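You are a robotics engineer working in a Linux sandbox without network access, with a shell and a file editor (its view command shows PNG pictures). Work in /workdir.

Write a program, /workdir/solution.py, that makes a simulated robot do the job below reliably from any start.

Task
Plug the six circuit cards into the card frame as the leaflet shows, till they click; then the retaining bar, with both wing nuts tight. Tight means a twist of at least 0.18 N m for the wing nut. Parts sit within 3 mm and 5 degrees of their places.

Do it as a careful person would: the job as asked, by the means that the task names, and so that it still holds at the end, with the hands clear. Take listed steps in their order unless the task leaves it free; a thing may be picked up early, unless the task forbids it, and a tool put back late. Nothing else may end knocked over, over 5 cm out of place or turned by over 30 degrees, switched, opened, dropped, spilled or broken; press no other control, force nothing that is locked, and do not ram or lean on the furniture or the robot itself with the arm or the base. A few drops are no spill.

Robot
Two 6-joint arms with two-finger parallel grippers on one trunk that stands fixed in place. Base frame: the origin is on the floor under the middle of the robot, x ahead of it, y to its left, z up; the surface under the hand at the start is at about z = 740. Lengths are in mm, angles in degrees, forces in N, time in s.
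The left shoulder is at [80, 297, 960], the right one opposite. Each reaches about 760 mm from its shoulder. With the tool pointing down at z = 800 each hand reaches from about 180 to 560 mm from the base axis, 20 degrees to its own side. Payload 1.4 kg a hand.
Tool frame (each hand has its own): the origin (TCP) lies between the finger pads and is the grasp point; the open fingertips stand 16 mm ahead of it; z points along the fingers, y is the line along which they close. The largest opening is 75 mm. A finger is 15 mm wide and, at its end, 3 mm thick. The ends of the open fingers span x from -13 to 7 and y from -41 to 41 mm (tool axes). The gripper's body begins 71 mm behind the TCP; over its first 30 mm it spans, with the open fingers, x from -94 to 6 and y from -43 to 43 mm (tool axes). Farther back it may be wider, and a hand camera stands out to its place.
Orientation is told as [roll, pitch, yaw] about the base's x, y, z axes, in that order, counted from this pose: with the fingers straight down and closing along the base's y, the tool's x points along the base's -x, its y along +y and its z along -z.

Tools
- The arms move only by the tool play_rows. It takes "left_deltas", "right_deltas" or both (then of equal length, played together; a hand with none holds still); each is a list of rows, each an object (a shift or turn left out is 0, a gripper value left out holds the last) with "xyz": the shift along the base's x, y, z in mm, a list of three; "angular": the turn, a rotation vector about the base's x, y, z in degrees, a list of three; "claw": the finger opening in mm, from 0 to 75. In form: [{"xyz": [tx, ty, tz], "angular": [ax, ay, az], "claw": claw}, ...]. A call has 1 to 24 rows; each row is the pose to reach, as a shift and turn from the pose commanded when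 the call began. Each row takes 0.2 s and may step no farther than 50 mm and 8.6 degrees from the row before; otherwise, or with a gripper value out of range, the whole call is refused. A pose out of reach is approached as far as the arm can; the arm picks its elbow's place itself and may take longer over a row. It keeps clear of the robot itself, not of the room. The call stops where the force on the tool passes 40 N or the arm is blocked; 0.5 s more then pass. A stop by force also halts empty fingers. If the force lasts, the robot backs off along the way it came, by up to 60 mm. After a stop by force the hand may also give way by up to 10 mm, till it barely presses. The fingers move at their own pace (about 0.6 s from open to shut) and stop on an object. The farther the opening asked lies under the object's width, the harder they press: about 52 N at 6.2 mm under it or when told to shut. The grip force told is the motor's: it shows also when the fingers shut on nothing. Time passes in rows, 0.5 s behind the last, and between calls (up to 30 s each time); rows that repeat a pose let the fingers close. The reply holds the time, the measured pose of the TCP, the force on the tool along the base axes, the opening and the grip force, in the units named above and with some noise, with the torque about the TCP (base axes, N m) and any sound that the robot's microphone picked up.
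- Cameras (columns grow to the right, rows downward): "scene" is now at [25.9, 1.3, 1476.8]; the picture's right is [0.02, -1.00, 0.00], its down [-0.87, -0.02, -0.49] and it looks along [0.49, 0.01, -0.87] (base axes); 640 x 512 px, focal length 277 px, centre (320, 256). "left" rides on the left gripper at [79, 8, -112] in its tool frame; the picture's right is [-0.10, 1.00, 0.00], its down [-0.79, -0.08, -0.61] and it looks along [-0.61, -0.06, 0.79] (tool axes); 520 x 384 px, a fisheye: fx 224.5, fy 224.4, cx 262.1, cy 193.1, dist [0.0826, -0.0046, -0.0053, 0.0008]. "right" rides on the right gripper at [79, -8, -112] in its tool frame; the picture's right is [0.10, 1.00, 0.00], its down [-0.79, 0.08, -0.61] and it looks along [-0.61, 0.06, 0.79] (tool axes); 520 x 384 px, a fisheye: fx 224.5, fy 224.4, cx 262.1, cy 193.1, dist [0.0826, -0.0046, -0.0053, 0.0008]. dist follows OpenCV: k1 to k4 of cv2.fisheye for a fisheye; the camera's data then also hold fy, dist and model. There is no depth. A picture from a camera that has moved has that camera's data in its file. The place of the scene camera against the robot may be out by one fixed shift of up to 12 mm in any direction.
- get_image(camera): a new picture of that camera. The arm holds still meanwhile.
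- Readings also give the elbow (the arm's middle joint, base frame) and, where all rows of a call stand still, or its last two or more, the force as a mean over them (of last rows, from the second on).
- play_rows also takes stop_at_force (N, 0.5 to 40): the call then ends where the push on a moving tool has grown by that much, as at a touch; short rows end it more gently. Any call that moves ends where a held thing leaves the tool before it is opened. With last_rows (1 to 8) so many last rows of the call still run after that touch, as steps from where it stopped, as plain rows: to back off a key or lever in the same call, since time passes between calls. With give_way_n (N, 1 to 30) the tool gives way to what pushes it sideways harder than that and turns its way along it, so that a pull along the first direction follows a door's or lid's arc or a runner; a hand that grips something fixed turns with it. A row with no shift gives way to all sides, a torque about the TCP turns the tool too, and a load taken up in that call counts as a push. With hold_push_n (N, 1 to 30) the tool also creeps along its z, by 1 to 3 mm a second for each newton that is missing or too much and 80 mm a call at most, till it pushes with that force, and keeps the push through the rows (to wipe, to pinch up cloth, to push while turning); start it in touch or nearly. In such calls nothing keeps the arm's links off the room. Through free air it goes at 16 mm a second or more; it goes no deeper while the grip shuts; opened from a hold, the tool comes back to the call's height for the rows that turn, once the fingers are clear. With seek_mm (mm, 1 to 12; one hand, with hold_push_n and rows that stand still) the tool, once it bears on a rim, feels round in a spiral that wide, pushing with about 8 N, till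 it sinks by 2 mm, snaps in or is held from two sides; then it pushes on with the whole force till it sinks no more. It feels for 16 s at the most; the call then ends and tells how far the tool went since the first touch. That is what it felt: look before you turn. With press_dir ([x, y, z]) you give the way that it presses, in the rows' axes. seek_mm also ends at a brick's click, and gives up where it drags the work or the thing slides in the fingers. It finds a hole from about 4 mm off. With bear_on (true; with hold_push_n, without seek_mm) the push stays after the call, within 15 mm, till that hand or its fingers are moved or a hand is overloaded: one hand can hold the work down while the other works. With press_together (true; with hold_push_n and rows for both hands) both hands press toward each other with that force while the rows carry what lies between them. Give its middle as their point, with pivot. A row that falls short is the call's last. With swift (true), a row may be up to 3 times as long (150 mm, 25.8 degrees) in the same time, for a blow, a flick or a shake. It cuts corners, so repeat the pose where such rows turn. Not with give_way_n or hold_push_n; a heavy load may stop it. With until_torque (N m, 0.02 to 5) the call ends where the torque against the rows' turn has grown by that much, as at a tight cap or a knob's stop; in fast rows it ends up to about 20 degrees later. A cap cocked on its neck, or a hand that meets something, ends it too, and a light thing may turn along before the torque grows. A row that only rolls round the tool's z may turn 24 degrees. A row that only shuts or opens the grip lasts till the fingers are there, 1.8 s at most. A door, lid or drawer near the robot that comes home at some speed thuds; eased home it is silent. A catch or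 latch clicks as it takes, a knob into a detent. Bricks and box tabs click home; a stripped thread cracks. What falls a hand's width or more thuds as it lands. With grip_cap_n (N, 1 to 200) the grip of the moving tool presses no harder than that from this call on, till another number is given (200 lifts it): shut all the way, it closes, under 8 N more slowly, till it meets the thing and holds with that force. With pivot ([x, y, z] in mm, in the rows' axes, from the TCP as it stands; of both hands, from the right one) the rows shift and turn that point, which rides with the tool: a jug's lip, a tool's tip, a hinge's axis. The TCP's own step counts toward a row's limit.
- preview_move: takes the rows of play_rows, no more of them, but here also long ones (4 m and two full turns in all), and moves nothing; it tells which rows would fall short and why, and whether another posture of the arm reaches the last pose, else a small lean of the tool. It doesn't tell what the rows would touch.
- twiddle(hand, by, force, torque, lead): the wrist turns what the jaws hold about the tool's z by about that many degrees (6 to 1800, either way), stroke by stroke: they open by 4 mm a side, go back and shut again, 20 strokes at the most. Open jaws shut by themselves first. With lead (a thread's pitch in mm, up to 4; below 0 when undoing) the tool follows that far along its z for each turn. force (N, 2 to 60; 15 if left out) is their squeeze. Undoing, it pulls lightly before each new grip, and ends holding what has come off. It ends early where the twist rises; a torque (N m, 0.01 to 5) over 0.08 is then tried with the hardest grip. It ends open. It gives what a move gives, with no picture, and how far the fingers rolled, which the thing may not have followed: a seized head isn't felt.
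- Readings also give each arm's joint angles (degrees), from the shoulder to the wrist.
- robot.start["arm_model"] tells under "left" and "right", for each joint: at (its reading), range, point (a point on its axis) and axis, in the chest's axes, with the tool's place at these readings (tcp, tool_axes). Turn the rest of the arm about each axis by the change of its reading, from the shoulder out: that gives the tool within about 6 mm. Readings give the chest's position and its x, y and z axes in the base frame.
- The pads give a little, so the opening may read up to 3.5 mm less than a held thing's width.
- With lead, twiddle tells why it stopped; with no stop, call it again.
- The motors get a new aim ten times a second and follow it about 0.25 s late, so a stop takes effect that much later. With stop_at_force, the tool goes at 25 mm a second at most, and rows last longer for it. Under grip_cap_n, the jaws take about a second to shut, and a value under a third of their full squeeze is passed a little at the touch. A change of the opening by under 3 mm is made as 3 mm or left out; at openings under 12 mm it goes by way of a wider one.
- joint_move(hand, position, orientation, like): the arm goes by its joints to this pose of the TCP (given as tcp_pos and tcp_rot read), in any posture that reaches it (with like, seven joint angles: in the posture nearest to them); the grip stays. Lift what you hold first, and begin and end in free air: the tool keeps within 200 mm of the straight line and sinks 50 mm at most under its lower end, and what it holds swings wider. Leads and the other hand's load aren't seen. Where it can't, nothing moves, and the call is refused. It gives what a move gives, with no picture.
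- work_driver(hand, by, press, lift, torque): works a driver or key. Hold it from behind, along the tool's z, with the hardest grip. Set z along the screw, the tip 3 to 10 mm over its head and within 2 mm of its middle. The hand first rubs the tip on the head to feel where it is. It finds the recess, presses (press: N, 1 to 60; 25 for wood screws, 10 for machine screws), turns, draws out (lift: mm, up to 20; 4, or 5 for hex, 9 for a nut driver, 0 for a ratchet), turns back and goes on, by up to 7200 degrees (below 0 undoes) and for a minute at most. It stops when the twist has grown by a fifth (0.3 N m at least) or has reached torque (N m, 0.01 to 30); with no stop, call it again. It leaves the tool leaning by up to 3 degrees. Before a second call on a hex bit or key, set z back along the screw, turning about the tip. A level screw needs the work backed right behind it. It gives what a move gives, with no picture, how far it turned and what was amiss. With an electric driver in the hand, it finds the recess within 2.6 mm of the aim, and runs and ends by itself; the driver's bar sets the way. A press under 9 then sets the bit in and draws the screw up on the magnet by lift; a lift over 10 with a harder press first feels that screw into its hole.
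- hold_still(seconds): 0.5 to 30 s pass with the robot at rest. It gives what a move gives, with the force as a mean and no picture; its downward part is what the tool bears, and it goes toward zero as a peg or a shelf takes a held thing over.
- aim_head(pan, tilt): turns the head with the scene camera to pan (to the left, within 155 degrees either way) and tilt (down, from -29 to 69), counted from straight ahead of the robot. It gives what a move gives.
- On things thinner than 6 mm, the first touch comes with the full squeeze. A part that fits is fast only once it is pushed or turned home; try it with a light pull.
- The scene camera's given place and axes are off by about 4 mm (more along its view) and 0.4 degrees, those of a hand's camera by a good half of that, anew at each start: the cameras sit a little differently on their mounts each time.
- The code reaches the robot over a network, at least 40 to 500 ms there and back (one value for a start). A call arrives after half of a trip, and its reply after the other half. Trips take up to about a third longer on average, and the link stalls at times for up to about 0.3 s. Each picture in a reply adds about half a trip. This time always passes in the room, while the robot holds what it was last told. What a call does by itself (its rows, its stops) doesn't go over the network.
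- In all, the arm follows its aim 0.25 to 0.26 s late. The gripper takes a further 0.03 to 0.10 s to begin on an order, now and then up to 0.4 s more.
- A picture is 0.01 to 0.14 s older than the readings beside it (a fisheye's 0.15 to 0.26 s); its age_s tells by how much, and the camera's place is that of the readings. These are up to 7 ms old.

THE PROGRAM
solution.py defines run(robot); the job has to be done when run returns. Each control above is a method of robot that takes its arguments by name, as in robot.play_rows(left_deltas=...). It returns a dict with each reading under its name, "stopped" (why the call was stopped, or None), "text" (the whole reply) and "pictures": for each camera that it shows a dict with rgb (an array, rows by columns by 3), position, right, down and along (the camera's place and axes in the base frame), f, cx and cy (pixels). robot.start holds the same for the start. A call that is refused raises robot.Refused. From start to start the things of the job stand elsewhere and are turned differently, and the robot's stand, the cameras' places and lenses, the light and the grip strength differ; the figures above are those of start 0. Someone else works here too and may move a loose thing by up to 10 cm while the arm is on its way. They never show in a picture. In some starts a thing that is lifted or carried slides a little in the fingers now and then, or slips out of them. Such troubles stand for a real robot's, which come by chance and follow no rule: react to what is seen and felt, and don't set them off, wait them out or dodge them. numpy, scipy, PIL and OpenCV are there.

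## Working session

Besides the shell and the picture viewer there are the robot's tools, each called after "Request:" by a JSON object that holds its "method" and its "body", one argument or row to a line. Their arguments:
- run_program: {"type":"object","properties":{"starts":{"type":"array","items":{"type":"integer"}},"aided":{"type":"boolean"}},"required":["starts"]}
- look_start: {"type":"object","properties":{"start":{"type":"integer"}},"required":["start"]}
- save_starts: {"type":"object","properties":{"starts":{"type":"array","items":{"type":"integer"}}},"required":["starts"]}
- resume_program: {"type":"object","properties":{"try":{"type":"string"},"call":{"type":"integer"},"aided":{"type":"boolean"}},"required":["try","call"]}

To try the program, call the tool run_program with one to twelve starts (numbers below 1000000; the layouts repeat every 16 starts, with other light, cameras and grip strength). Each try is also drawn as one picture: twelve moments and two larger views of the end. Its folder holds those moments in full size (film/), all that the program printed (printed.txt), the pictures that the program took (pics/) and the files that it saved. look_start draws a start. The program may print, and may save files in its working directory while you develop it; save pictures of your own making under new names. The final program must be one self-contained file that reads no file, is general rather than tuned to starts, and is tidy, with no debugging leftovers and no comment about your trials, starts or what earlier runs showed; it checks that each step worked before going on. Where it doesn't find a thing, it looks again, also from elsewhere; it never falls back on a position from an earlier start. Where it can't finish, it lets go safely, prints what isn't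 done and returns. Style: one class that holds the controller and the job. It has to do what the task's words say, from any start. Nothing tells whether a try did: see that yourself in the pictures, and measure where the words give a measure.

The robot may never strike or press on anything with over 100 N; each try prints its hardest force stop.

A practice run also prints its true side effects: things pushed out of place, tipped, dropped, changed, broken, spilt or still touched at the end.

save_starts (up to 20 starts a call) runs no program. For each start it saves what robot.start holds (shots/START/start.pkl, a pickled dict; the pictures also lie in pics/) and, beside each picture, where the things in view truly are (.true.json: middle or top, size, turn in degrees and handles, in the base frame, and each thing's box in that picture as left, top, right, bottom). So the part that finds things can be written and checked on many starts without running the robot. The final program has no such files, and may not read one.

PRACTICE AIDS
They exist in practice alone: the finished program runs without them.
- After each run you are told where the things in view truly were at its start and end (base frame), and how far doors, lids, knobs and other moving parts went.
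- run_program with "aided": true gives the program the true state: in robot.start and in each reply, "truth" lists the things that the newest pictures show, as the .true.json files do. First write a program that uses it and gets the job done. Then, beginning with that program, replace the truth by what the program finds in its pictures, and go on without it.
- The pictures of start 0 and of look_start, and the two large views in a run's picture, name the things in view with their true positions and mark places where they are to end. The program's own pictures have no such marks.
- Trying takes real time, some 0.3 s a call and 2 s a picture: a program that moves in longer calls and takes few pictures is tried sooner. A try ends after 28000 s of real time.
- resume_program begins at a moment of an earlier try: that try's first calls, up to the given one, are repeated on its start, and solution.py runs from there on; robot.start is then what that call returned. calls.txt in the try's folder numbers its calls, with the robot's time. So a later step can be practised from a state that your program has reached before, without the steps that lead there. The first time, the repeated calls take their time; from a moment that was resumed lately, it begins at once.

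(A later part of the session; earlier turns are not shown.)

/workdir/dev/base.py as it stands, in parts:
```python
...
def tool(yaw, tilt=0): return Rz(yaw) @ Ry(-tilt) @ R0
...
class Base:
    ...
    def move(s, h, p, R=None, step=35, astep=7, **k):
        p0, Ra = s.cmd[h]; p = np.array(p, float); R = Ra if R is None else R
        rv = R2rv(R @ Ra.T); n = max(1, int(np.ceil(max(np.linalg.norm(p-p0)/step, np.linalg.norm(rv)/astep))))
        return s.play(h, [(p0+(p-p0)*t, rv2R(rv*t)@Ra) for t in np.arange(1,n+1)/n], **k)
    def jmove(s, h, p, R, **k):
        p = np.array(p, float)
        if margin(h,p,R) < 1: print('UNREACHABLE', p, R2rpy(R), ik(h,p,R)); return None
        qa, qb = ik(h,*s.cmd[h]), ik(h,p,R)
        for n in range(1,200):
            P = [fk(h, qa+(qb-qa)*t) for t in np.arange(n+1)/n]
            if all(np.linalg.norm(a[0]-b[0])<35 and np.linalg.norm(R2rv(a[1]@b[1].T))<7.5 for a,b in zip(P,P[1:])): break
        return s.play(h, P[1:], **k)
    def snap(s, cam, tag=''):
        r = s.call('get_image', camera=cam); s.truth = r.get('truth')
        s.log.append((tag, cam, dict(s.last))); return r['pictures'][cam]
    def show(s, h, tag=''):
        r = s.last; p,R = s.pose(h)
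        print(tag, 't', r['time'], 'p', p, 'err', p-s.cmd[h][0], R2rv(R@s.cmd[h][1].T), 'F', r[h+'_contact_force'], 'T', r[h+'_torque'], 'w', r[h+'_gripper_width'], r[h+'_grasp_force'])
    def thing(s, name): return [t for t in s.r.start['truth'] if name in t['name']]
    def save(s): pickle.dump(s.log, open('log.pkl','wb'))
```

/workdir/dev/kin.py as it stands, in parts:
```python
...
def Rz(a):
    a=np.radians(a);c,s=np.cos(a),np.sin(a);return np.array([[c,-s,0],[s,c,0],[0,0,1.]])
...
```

```bash
cd /workdir; sed -e "s/'name': 'card frame', //; s/'size[^]]*\], //" runs/006_start0/printed.txt | head -22
```

```text
 t 8.6 p [346.8 125.5 825.6] err [ 1.33 -1.52  5.6 ] [-0.54 -0.62  0.4 ] F [0.2, -0.1, 1.5] T [-0.06, 0.03, 0.02] w 40.0 0.0
    dq [ 0.01  0.92  0.13 -0.23  0.1  -0.39] tau [-0.03 -0.51 -0.36 -0.01 -0.04  0.02] kp [206.3   31.85 156.92  -1.32  23.2    2.33]
grip t 10.5 p [348.6 126.7 825.7] err [ 3.13 -0.32  5.7 ] [-0.11 -1.06  0.  ] F [-0.1, 0.1, 2.2] T [0.08, -0.23, 0.03] w 11.2 51.6
    dq [ 0.01  0.88  0.2  -0.14 -0.49  0.01] tau [-0.04 -0.82 -0.5  -0.03  0.24  0.03] kp [ 325.39   53.47  146.24  -13.     27.53 -245.42]
lift t 12.3 p [348.3 127.  826.5] err [-2.95  0.34 -8.44] [0.33 0.75 0.01] F [1.6, -0.3, -4.0] T [0.04, -0.09, 0.04] w 11.2 52.5
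    dq [-0.14 -1.05 -0.62  0.87  0.14 -0.16] tau [-0.23  1.01  0.14 -0.56  0.12 -0.01] kp [-91.71  55.19  12.99  37.14 -48.24  -2.59]
[{'centre': [411.0, 32.0, 804.0], 'yaw': -55.0, 'tilt': 0, 'foot_top_z': [740.0, 867.0]}]
lift t 14.0 p [348.5 128.1 826.8] err [ -5.17   1.33 -17.44] [0.41 1.68 0.12] F [-0.8, 0.4, -8.9] T [0.07, -0.18, 0.03] w 11.2 52.4
    dq [ 0.01 -2.15 -1.27  1.8   0.6  -0.13] tau [-0.01  2.81  1.84 -0.23 -0.02  0.06] kp [62.02 74.88 83.2   7.47  2.2  25.55]
[{'centre': [411.0, 32.0, 804.0], 'yaw': -55.0, 'tilt': 0, 'foot_top_z': [740.0, 867.0]}]
lift t 15.5 p [348.4 128.  827.2] err [ -7.05   1.03 -24.54] [0.4  2.39 0.11] F [-0.4, 0.4, -12.2] T [0.08, -0.1, 0.01] w 11.2 52.3
    dq [-0.01 -3.01 -1.77  2.57  1.   -0.16] tau [-0.06  3.88  2.4  -0.37 -0.08  0.02] kp [-231.46   73.83   77.89    8.18    4.78    8.41]
[{'centre': [411.0, 32.0, 804.0], 'yaw': -55.0, 'tilt': 0, 'foot_top_z': [740.0, 867.0]}]
lift t 17.0 p [348.8 128.5 827.4] err [ -8.28   1.23 -31.87] [0.45 3.01 0.11] F [-0.2, -1.3, -13.8] T [0.19, 0.01, 0.03] w 11.2 51.7
    dq [ 0.04 -3.88 -2.3   3.43  1.3  -0.12] tau [ 0.38  4.39  2.45 -0.54 -0.3   0.08] kp [-515.17   64.87   60.85    9.03   13.33   38.34]
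[{'centre': [412.0, 32.0, 804.0], 'yaw': -55.0, 'tilt': 0, 'foot_top_z': [740.0, 867.0]}]
drag t 20.0 p [329.9 113.2 827.1] err [  9.64   8.18 -19.05] [ 2.28 -1.09 -0.32] F [4.7, 0.2, -9.8] T [0.15, 0.07, 0.0] w 11.2 52.0
    dq [ 0.76 -2.91 -0.54  2.93 -2.47  1.1 ] tau [-0.93  2.68  0.57 -1.14  0.46 -0.15] kp [70.15 52.82 60.89 22.35 10.7   7.94]
[{'centre': [403.0, 25.0, 804.0], 'yaw': -50.0, 'tilt': 0, 'foot_top_z': [740.0, 867.0]}]
drag t 22.2 p [311.4  97.3 827.2] err [ 12.09   8.42 -18.76] [ 2.57 -1.68  0.01] F [4.3, -0.4, -11.0] T [0.1, -0.27, -0.03] w 11.2 51.9
    dq [ 0.84 -2.96 -0.32  2.91 -3.04  0.86] tau [-0.74  2.71  0.5  -1.47  0.62 -0.12] kp [50.46 52.52 89.62 28.93 11.6   8.23]
[{'centre': [394.0, 17.0, 804.0], 'yaw': -44.0, 'tilt': 0, 'foot_top_z': [740.0, 867.0]}]
```

```bash
cd /workdir; cat > dev/e4.py <<'EOF'
def run(robot):
    b = Base(robot)
    b.jmove('right', [280,-400,980], tool(0))
    def go(h, p, yaw, tilt, tag, **k):
        if b.jmove(h, p, tool(yaw,tilt), hold=3, **k):
            b.show(h, tag); b.snap(h, tag)
    h='left'
    c=np.array(b.thing('blue')[0]['centre']); Y=b.thing('blue')[0]['yaw']+90
    def at(x,y,z): q=c+Rz(Y)@[x,y,0]; q[2]=z; return q
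    go(h, at(60,50,900), Y, 0, 'cards')
    go(h, at(60,50,880), Y-45, 10, 'cards')
    go(h, at(60,40,880), Y+45, 10, 'cards')
    go(h, at(0,10,870), Y+90, 30, 'cards')
    go(h, at(0,100,870), Y-90, 30, 'cards')
    go(h, at(0,-2,900), Y, 0, 'over', claw=30)
    b.move(h, at(0,-2,826), step=12, hold=2); b.show(h); b.snap(h,'at')
    b.move(h, at(0,-2,826), claw=0, hold=5); b.show(h,'grip'); b.snap(h,'grip')
    b.move(h, at(0,-2,900), step=12, hold=2); b.show(h); b.snap(h,'held')
    go(h, [280,110,960], -30, 0, 'held')
    go(h, [400,0,970], -30, 10, 'held')
    go(h, [330,0,950], -90, 0, 'held')
    # other hand looks at the card
    go('right', [330,-110,960], 90, 45, 'card')
    go('right', [350,-90,980], 80, 50, 'card')
    go(h, [330,0,950], 0, 0, 'held')
    b.snap('right','card')
    go('right', [330,-70,940], 90, 60, 'card')
    go(h, [330,20,950], -160, 0, 'held')
    b.snap('right','card')
    go('right', [300,-300,960], 0, 0, 'away')
    h='right'
    for w in (60,45,30,15,0,75):
        go(h, [430,-262,830], 0, 0, f'finger {w}', claw=w)
    n=np.array(b.thing('nut')[1]['centre'])
    for yaw,tilt,d in ((0,35,60),(60,35,60),(-60,35,60),(100,25,60),(-100,25,60),(0,10,20),(0,45,90)):
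        go(h, n+Rz(yaw)@[d,0,0]+[0,0,55 if tilt<40 else 75], yaw, tilt, 'nut')
    go(h, [400,-212,830], 0, 0, 'bar')
    go(h, [400,-212,830], 80, 20, 'bar')
    go(h, [330,-190,830], 60, 35, 'bar')
    go(h, [330,-230,830], -80, 35, 'bar')
    go(h, [330,-170,820], 0, 20, 'bar')
    go(h, [540,-212,820], 0, 30, 'bar')
    b.save()
EOF
cat dev/kin.py dev/base.py dev/e4.py > solution.py
```

```text
(no output)
```

Request:
{"method": "run_program", "body": {
  "starts": [0],
  "aided": true
}}

```text
start 0: the program ran to its end; ended at 121 s after 79 calls; force stops 0; side effects: cf blue is still touched; picture: runs/007_start0/film.png
truly, at the start (base frame, mm): card frame middle [412.0, 32.0, 804.0], turned -55.0 degrees; retaining bar middle [398.0, -212.0, 765.0], turned -4.0 degrees; yellow circuit card middle [421.0, 290.0, 789.0], turned -88.0 degrees; blue circuit card middle [303.0, 237.0, 789.0], turned -88.0 degrees; red circuit card middle [423.0, 246.0, 789.0], turned 92.0 degrees; white circuit card middle [300.0, 337.0, 789.0], turned -88.0 degrees; green circuit card middle [420.0, 340.0, 789.0], turned -88.0 degrees; black circuit card middle [301.0, 287.0, 789.0], turned -88.0 degrees; wing nut middle [309.0, -161.0, 756.0], turned 174.0 degrees; wing nut middle [502.0, -302.0, 756.0], turned -125.0 degrees; slotted board middle [391.0, 292.0, 753.0], turned -88.0 degrees; clamp board middle [395.0, -247.0, 751.0], turned -94.0 degrees
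truly, at the end (base frame, mm): card frame middle [412.0, 32.0, 804.0], turned -55.0 degrees; retaining bar middle [398.0, -212.0, 765.0], turned -4.0 degrees; yellow circuit card middle [421.0, 289.0, 789.0], turned -88.0 degrees; blue circuit card middle [325.0, 24.0, 902.0], turned 113.0 degrees; red circuit card middle [423.0, 245.0, 789.0], turned 92.0 degrees; white circuit card middle [299.0, 335.0, 789.0], turned -88.0 degrees; green circuit card middle [419.0, 339.0, 789.0], turned -88.0 degrees; black circuit card middle [301.0, 285.0, 789.0], turned -88.0 degrees; wing nut middle [309.0, -161.0, 756.0], turned 174.0 degrees; wing nut middle [502.0, -302.0, 756.0], turned -125.0 degrees; clamp board middle [395.0, -247.0, 751.0], turned -94.0 degrees; record brush middle [565.0, -475.0, 759.0], turned -8.0 degrees; putty tin middle [470.0, -475.0, 757.0], turned -100.0 degrees; fluid bottle middle [655.0, -480.0, 782.0], turned -90.0 degrees; control unit leaflet middle [719.0, 25.0, 873.0], turned -88.0 degrees; slotted board middle [391.0, 291.0, 753.0], turned -88.0 degrees
3  816.7] err [-20.1 -18.3 -13.3] [6.65 4.68 6.23] F [-3.0, 0.5, -0.2] T [-0.01, 0.01, 0.03] w 60.1 0.1
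finger 45 t 62.0 p [ 412.2 -280.1  816.2] err [-17.8 -18.1 -13.8] [6.58 4.25 5.86] F [-1.2, -0.3, 0.9] T [-0.04, 0.05, 0.03] w 45.0 0.0
finger 30 t 63.6 p [ 412.2 -280.1  816.2] err [-17.8 -18.1 -13.8] [6.58 4.25 5.86] F [0.1, 0.2, 0.3] T [0.01, 0.04, 0.0] w 29.9 0.0
finger 15 t 65.3 p [ 412.2 -280.1  816.2] err [-17.8 -18.1 -13.8] [6.58 4.25 5.86] F [-1.3, 0.2, 0.1] T [0.01, -0.01, 0.01] w 15.1 0.1
finger 0 t 67.0 p [ 412.2 -280.   816.2] err [-17.8 -18.  -13.8] [6.58 4.25 5.86] F [-1.7, 1.0, -0.6] T [0.02, -0.02, 0.01] w 0.0 40.0
finger 75 t 69.0 p [ 412.3 -279.9  816.2] err [-17.7 -17.9 -13.8] [6.58 4.25 5.86] F [-0.9, 0.5, -0.3] T [0.0, 0.0, 0.01] w 74.9 0.0
nut t 71.2 p [ 548.1 -318.8  798.8] err [-13.9 -16.8 -12.2] [1.6  4.11 8.19] F [0.2, -0.8, 0.5] T [0.03, 0.02, -0.03] w 74.9 0.0
nut t 74.3 p [ 515.1 -270.4  796.2] err [-16.9  -20.36 -14.8 ] [-3.19  3.68  7.79] F [-2.6, -0.7, -0.3] T [-0.04, -0.01, -0.01] w 74.9 0.0
nut t 79.0 p [ 513.9 -367.9  787.9] err [-18.1  -13.94 -23.1 ] [5.13 1.54 9.31] F [2.3, 0.3, -0.9] T [-0.01, 0.03, 0.05] w 74.9 0.0
nut t 85.7 p [ 476.3 -262.3  787.6] err [-15.28 -19.39 -23.4 ] [-5.66  2.8   7.14] F [2.9, -0.6, -0.9] T [-0.05, -0.04, -0.05] w 74.9 0.0
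nut t 93.2 p [ 474.1 -374.6  788.4] err [-17.48 -13.51 -22.6 ] [ 4.46 -3.38  8.59] F [1.5, 0.1, -0.7] T [0.02, 0.0, 0.05] w 74.9 0.0
nut t 97.3 p [ 504.7 -321.4  795.7] err [-17.3 -19.4 -15.3] [4.77 4.12 5.9 ] F [-2.6, 0.2, 0.1] T [-0.03, 0.01, -0.02] w 74.9 0.1
nut t 99.6 p [ 573.8 -320.   805.9] err [-18.2 -18.  -25.1] [0.03 5.82 8.5 ] F [3.7, -0.3, -0.9] T [-0.05, 0.04, 0.01] w 74.9 0.0
bar t 102.3 p [ 384.5 -228.2  808.6] err [-15.5 -16.2 -21.4] [6.77 4.56 5.83] F [0.9, -0.1, -0.4] T [0.05, -0.06, 0.0] w 74.9 0.1
bar t 106.0 p [ 383.1 -231.9  809.9] err [-16.9 -19.9 -20.1] [-4.52  5.68  7.08] F [2.1, -0.1, -0.7] T [-0.02, 0.01, -0.01] w 74.9 0.0
bar t 108.1 p [ 313.2 -208.4  811.1] err [-16.8 -18.4 -18.9] [-3.61  4.43  8.69] F [1.2, 0.5, -0.2] T [-0.05, 0.03, 0.0] w 74.9 0.0
bar t 114.7 p [ 311.3 -246.6  810.6] err [-18.7 -16.6 -19.4] [ 5.28 -0.98  8.69] F [-0.3, -1.5, -0.3] T [0.01, -0.02, 0.02] w 74.9 0.1
bar t 118.4 p [ 312.5 -189.3  802.1] err [-17.5 -19.3 -17.9] [3.77 4.6  7.08] F [-0.1, 0.1, 0.7] T [-0.05, 0.01, -0.06] w 74.9 0.0
bar t 121.2 p [ 521.6 -227.5  805.3] err [-18.4 -15.5 -14.7] [2.33 4.05 8.16] F [-3.3, -0.5, 0.5] T [0.0, -0.02, -0.08] w 74.9 0.0
```

```bash
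cd /workdir; head -17 runs/007_start0/printed.txt | cut -c1-150; python3 - <<'EOF'
import pickle
L=pickle.load(open('runs/007_start0/log.pkl','rb'))
import glob
print([f[-12:-4] for f in sorted(glob.glob('runs/007_start0/pics/*.png'))])
print([t for t,c,r in L])
print([k for k in L[13][2] if not k.startswith(('left','right'))])
print({k:v for k,v in L[-1][2].items() if not k.startswith(('left','right','pictures','truth'))})
EOF
python3 dev/mont.py 007 $(ls runs/007_start0/pics/*.png | xargs -n1 basename | grep -v ^000 | cut -c1-3 | head -20| tr '\n' ' ') -s 0.7 -c 5
```

```text
cards t 5.2 p [361.4 287.8 902.5] err [ 0.18 -1.26  2.5 ] [ 0.31 -0.29  0.  ] F [-2.5, 0.0, 0.4] T [-0.02, 0.03, 0.02] w 74.9 0.1
cards t 7.9 p [361.5 290.7 878.9] err [ 0.28  1.64 -1.1 ] [0.47 0.66 0.68] F [2.0, 1.1, -0.2] T [0.01, 0.04, 0.03] w 74.9 0.0
cards t 11.8 p [361.9 277.1 878.3] err [ 0.33 -1.97 -1.7 ] [-0.22  0.21 -0.6 ] F [1.4, -0.3, -0.3] T [0.01, -0.02, 0.0] w 74.9 0.1
UNREACHABLE [302.65 246.99 870.  ] [ -0. -30.  92.] [ 21.87   7.57 122.96  62.62 117.21 117.06]
cards t 17.1 p [301.5 338.  869.1] err [ 1.99  1.06 -0.9 ] [ 0.6  -0.07 -0.05] F [0.5, 0.8, 0.5] T [0.01, -0.01, -0.03] w 74.9 0.2
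over t 21.2 p [299.3 236.8 900.2] err [-3.77  1.8   0.2 ] [-0.11  0.2  -0.1 ] F [-1.4, -0.3, -0.7] T [0.0, 0.03, -0.02] w 30.4 0.1
 t 23.7 p [304.2 233.8 829.2] err [ 1.13 -1.2   3.2 ] [-0.28 -0.71 -0.1 ] F [-0.3, 0.6, 1.0] T [0.02, 0.03, -0.02] w 30.4 0.1
grip t 25.8 p [304.  238.8 829.1] err [0.93 3.8  3.1 ] [ 1.02 -0.67 -0.99] F [-0.5, 0.5, 2.1] T [0.09, -0.03, -0.19] w 11.2 52.3
 t 28.3 p [299.7 237.9 895.1] err [-3.37  2.9  -4.9 ] [ 0.78  0.73 -0.3 ] F [-0.9, 0.0, -1.8] T [0.0, -0.04, -0.03] w 10.9 51.9
held t 30.6 p [281.2 110.4 959.2] err [ 1.2  0.4 -0.8] [-0.14 -0.04  0.2 ] F [-1.6, 0.8, -0.5] T [-0.01, -0.04, 0.04] w 10.9 52.0
held t 33.1 p [400.7   0.6 972. ] err [0.7 0.6 2. ] [-0.22  0.01 -0.23] F [-3.4, 2.9, -2.6] T [0.0, 0.03, -0.02] w 10.9 51.7
held t 36.2 p [330.6   1.  944.8] err [ 0.6  1.  -5.2] [0.8  0.31 0.8 ] F [1.7, -1.3, -0.3] T [0.0, 0.02, 0.01] w 10.9 52.2
card t 40.4 p [ 331.6 -113.8  958.5] err [ 1.6 -3.8 -1.5] [-0.99  0.8  -0.63] F [0.8, 0.2, 0.1] T [-0.03, 0.02, -0.02] w 74.9 0.1
card t 41.3 p [ 335.2 -111.4  960.2] err [-14.8 -21.4 -19.8] [-5.18  0.51  8.69] F [2.7, 0.8, 0.0] T [0.0, -0.01, -0.01] w 74.9 0.0
held t 45.2 p [328.7  -1.4 944.9] err [-1.3 -1.4 -5.1] [ 0.6  0.6 -0.6] F [1.8, -2.5, -0.4] T [0.02, 0.02, -0.03] w 10.9 52.3
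card t 47.0 p [314.5 -89.4 925.1] err [-15.5 -19.4 -14.9] [-4.93 -2.13  7.88] F [0.2, 0.1, 0.6] T [-0.04, 0.07, -0.04] w 74.9 0.0
held t 53.3 p [330.6  20.7 946. ] err [ 0.6  0.7 -4. ] [0.68 0.47 0.7 ] F [1.5, -1.5, 0.5] T [-0.01, 0.02, 0.01] w 10.9 51.6
['000_left', '00_right', '00_scene', '004_left', '006_left', '009_left', '012_left', '014_left', '017_left', '019_left', '021_left', '024_left', '026_left', '029_left', '31_right', '34_right', '036_left', '37_right', '40_right', '044_left', '45_right', '47_right', '50_right', '52_right', '54_right', '57_right', '59_right', '61_right', '64_right', '66_right', '69_right', '73_right', '77_right', '79_right', '82_right', '84_right', '87_right', '89_right', '93_right', '95_right', '98_right']
['cards', 'cards', 'cards', 'cards', 'over', 'at', 'grip', 'held', 'held', 'held', 'held', 'card', 'card', 'held', 'card', 'card', 'held', 'card', 'away', 'finger 60', 'finger 45', 'finger 30', 'finger 15', 'finger 0', 'finger 75', 'nut', 'nut', 'nut', 'nut', 'nut', 'nut', 'nut', 'bar', 'bar', 'bar', 'bar', 'bar', 'bar']
['stopped', 'text', 'time', 'chest position', 'chest axes', 'head pan, tilt', 'truth', 'pictures', 'arm_model', 'taken']
{'stopped': None, 'text': 'taken', 'time': 121.2, 'chest position': [-0.0, -0.0, 960.1], 'chest axes': [[1.0, 0.0, 0.0], [0.0, 1.0, 0.0], [0.0, 0.0, 1.0]], 'head pan, tilt': [1.0, 61.0], 'arm_model': {'left': {'at': [9.79, 4.48, 0.0, 101.55, 73.91, 90.15, 9.76], 'range': [[-148.0, 173.0], [-88.0, 118.0], [0.0, 0.0], [2.0, 175.0], [-88.0, 88.0], [2.0, 178.0], [-118.0, 118.0]], 'point': [[60.0, 300.0, -40.9], [79.7, 296.6, 0.0], [79.7, 296.6, 0.0], [100.0, 293.1, 263.2], [348.4, 250.2, 253.2], [387.4, 243.5, 179.2], [348.5, 250.3, 143.9]], 'axis': [[0.0, 0.0, -1.0], [0.1701, 0.9854, 0.0], [0.0, 0.0, 0.0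], [0.1701, 0.9854, 0.0], [0.1701, 0.9854, 0.0], [0.9854, -0.1701, 0.001], [-0.0014, -0.0024, 1.0]], 'slides': [False, False, False, False, False, False, False], 'tcp': [304.7, 250.6, 12.8], 'tool_axes': [[-1.0, 0.0006, -0.0014], [0.0006, 1.0, 0.0024], [0.0014, 0.0024, -1.0]]}, 'right': {'at': [47.84, 24.39, 0.0, 76.16, 79.14, 89.55, 47.48], 'range': [[-148.0, 173.0], [-88.0, 118.0], [0.0, 0.0], [2.0, 175.0], [-88.0, 88.0], [2.0, 178.0], [-118.0, 118.0]], 'point': [[60.0, -300.0, -40.9], [73.4, -285.2, 0.0], [73.4, -285.2, 0.0], [146.6, -204.3, 240.4], [315.6, -17.7, 254.5], [342.4, 11.9, 180.8], [315.8, -17.1, 145.2]], 'axis': [[0.0, 0.0, 1.0], [-0.7413, 0.6712, 0.0], [0.0, 0.0, 0.0], [-0.7413, 0.6712, 0.0], [-0.7413, 0.6712, 0.0], [-0.6712, -0.7413, -0.0052], [-0.0023, 0.0092, -1.0]], 'slides': [False, False, False, False, False, False, False], 'tcp': [271.5, -16.1, 14.4], 'tool_axes': [[-1.0, -0.0063, 0.0023], [-0.0063, 0.9999, 0.0092], [-0.0023, 0.0092, -1.0]]}}, 'taken': ''}
```

View /workdir/tmp/m.png

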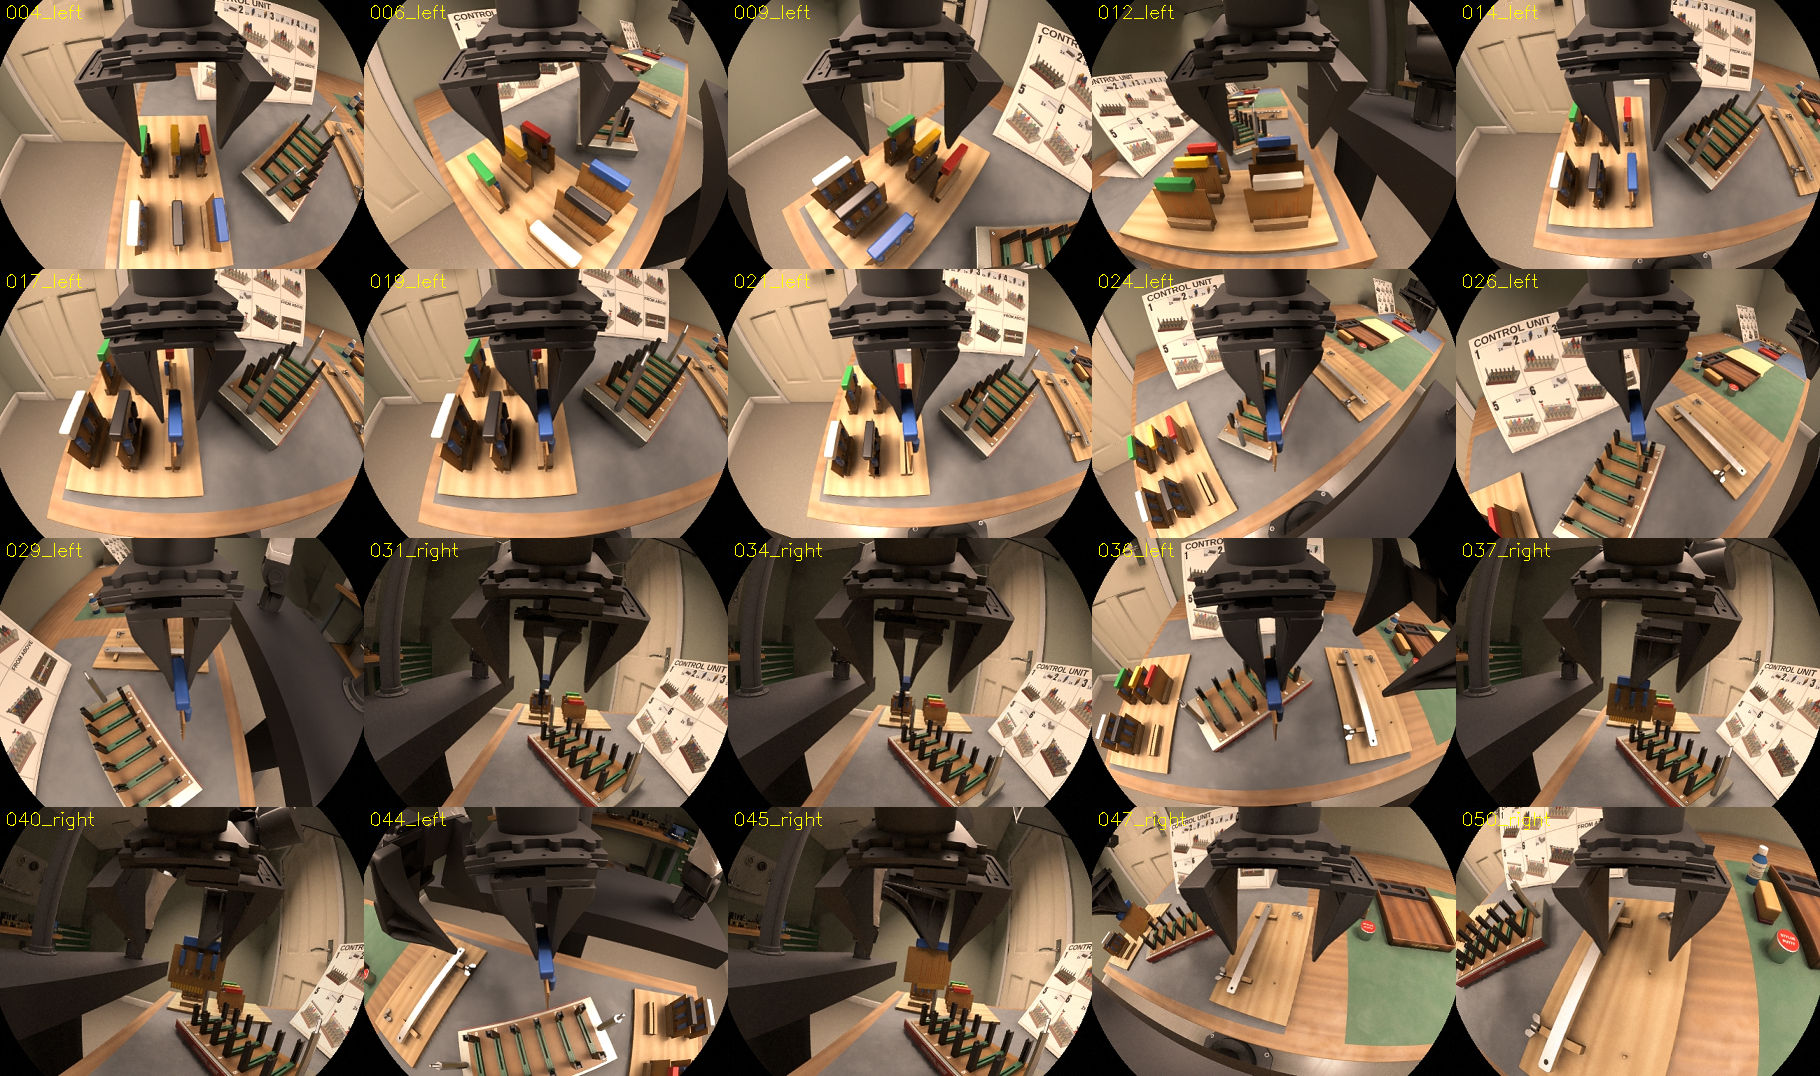

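```bash
cd /workdir; cat >> dev/mont.py <<'EOF'
def cr(run,i,x0,y0,w,h,s,g=1.0):
    import glob
    im=cv2.imread(glob.glob(f'runs/{run}*/pics/{i:03d}_*.png')[0])[::-1,::-1]
    im=(255*(im/255.)**g).astype(np.uint8)
    return cv2.resize(im[y0:y0+h,x0:x0+w],None,fx=s,fy=s,interpolation=cv2.INTER_CUBIC)
EOF
python3 - <<'EOF'
import sys; sys.path.insert(0,'dev')
from mont import *
a=np.hstack([cr('007',40,228,175,100,100,5,.6),cr('007',45,235,170,100,100,5,.6),cr('007',29,215,190,100,100,5,.8)])
cv2.imwrite('tmp/m.png',a)
EOF
python3 dev/mont.py 007 64 66 69 73 77 79 82 84 87 89 93 95 -s 0.9 -c 4 --crop 60 0 460 260 -o tmp/m2.png
```

```text
(no output)
```

View /workdir/tmp/m.png

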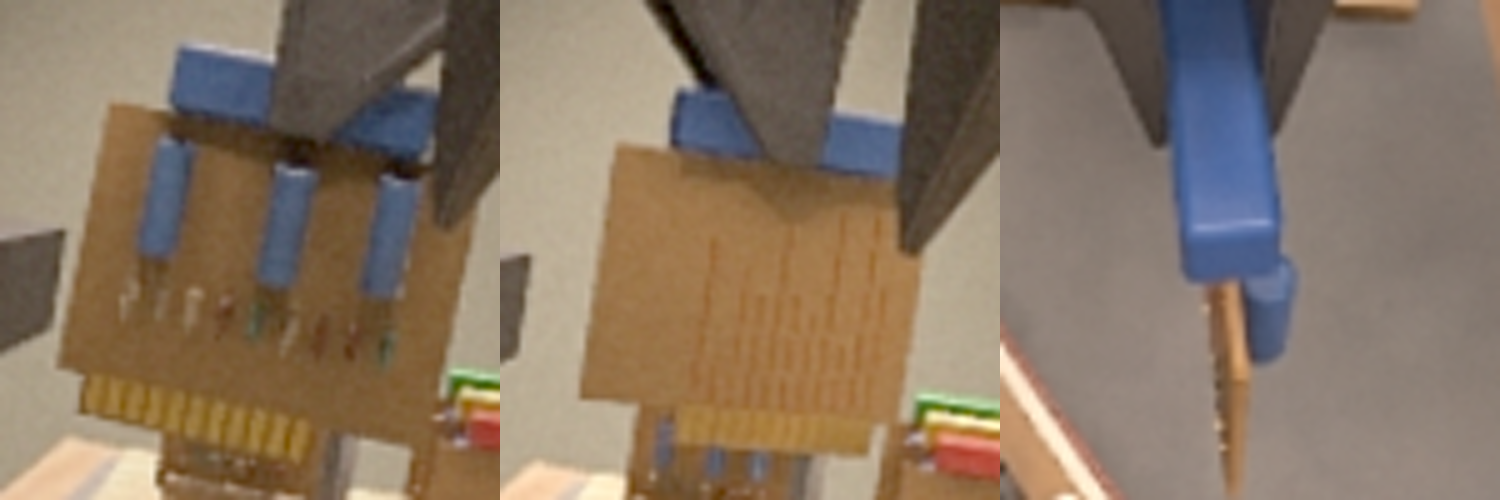

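View /workdir/tmp/m2.png

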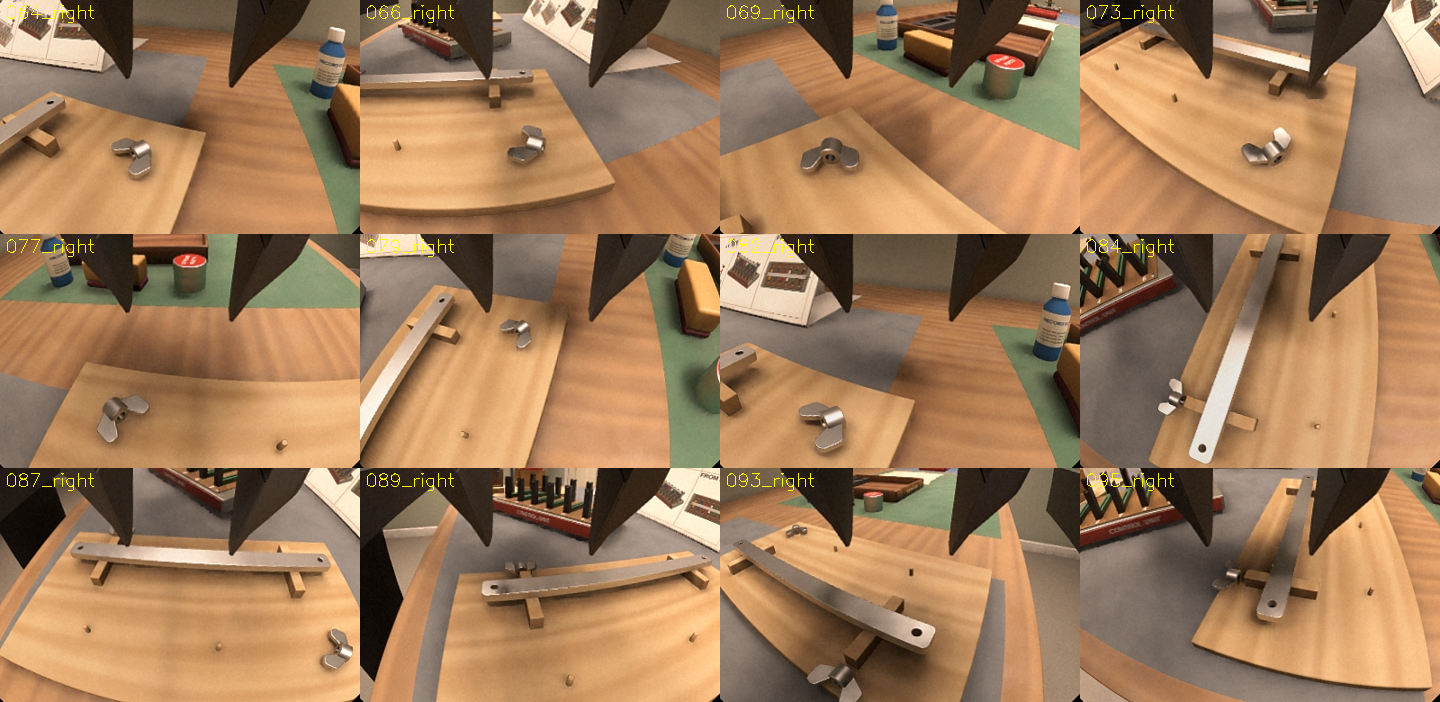

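```bash
cd /workdir; python3 - <<'EOF'
import sys; sys.path.insert(0,'dev')
from mont import *
def n(i,u,v): return cr('007',i,int(u/0.9+60-40),int(v/0.9+124-35),80,70,5,.8)
a=np.hstack([n(69,830-720,155),n(73,1268-1080,148),n(77,122,416-234),n(82,825-720,425-234)])
b=np.hstack([n(66,530-360,145),n(64,133,156),n(93,835-720,668-468),n(93,912-720,632-468)])
c=np.hstack([cr('007',i,135,30,266,220,2,.6) for i in (61,54,59)]); c=np.pad(c,((0,0),(0,4),(0,0)))
cv2.imwrite('tmp/m.png',np.vstack([a,b,c]))
EOF
```

```text
(no output)
```

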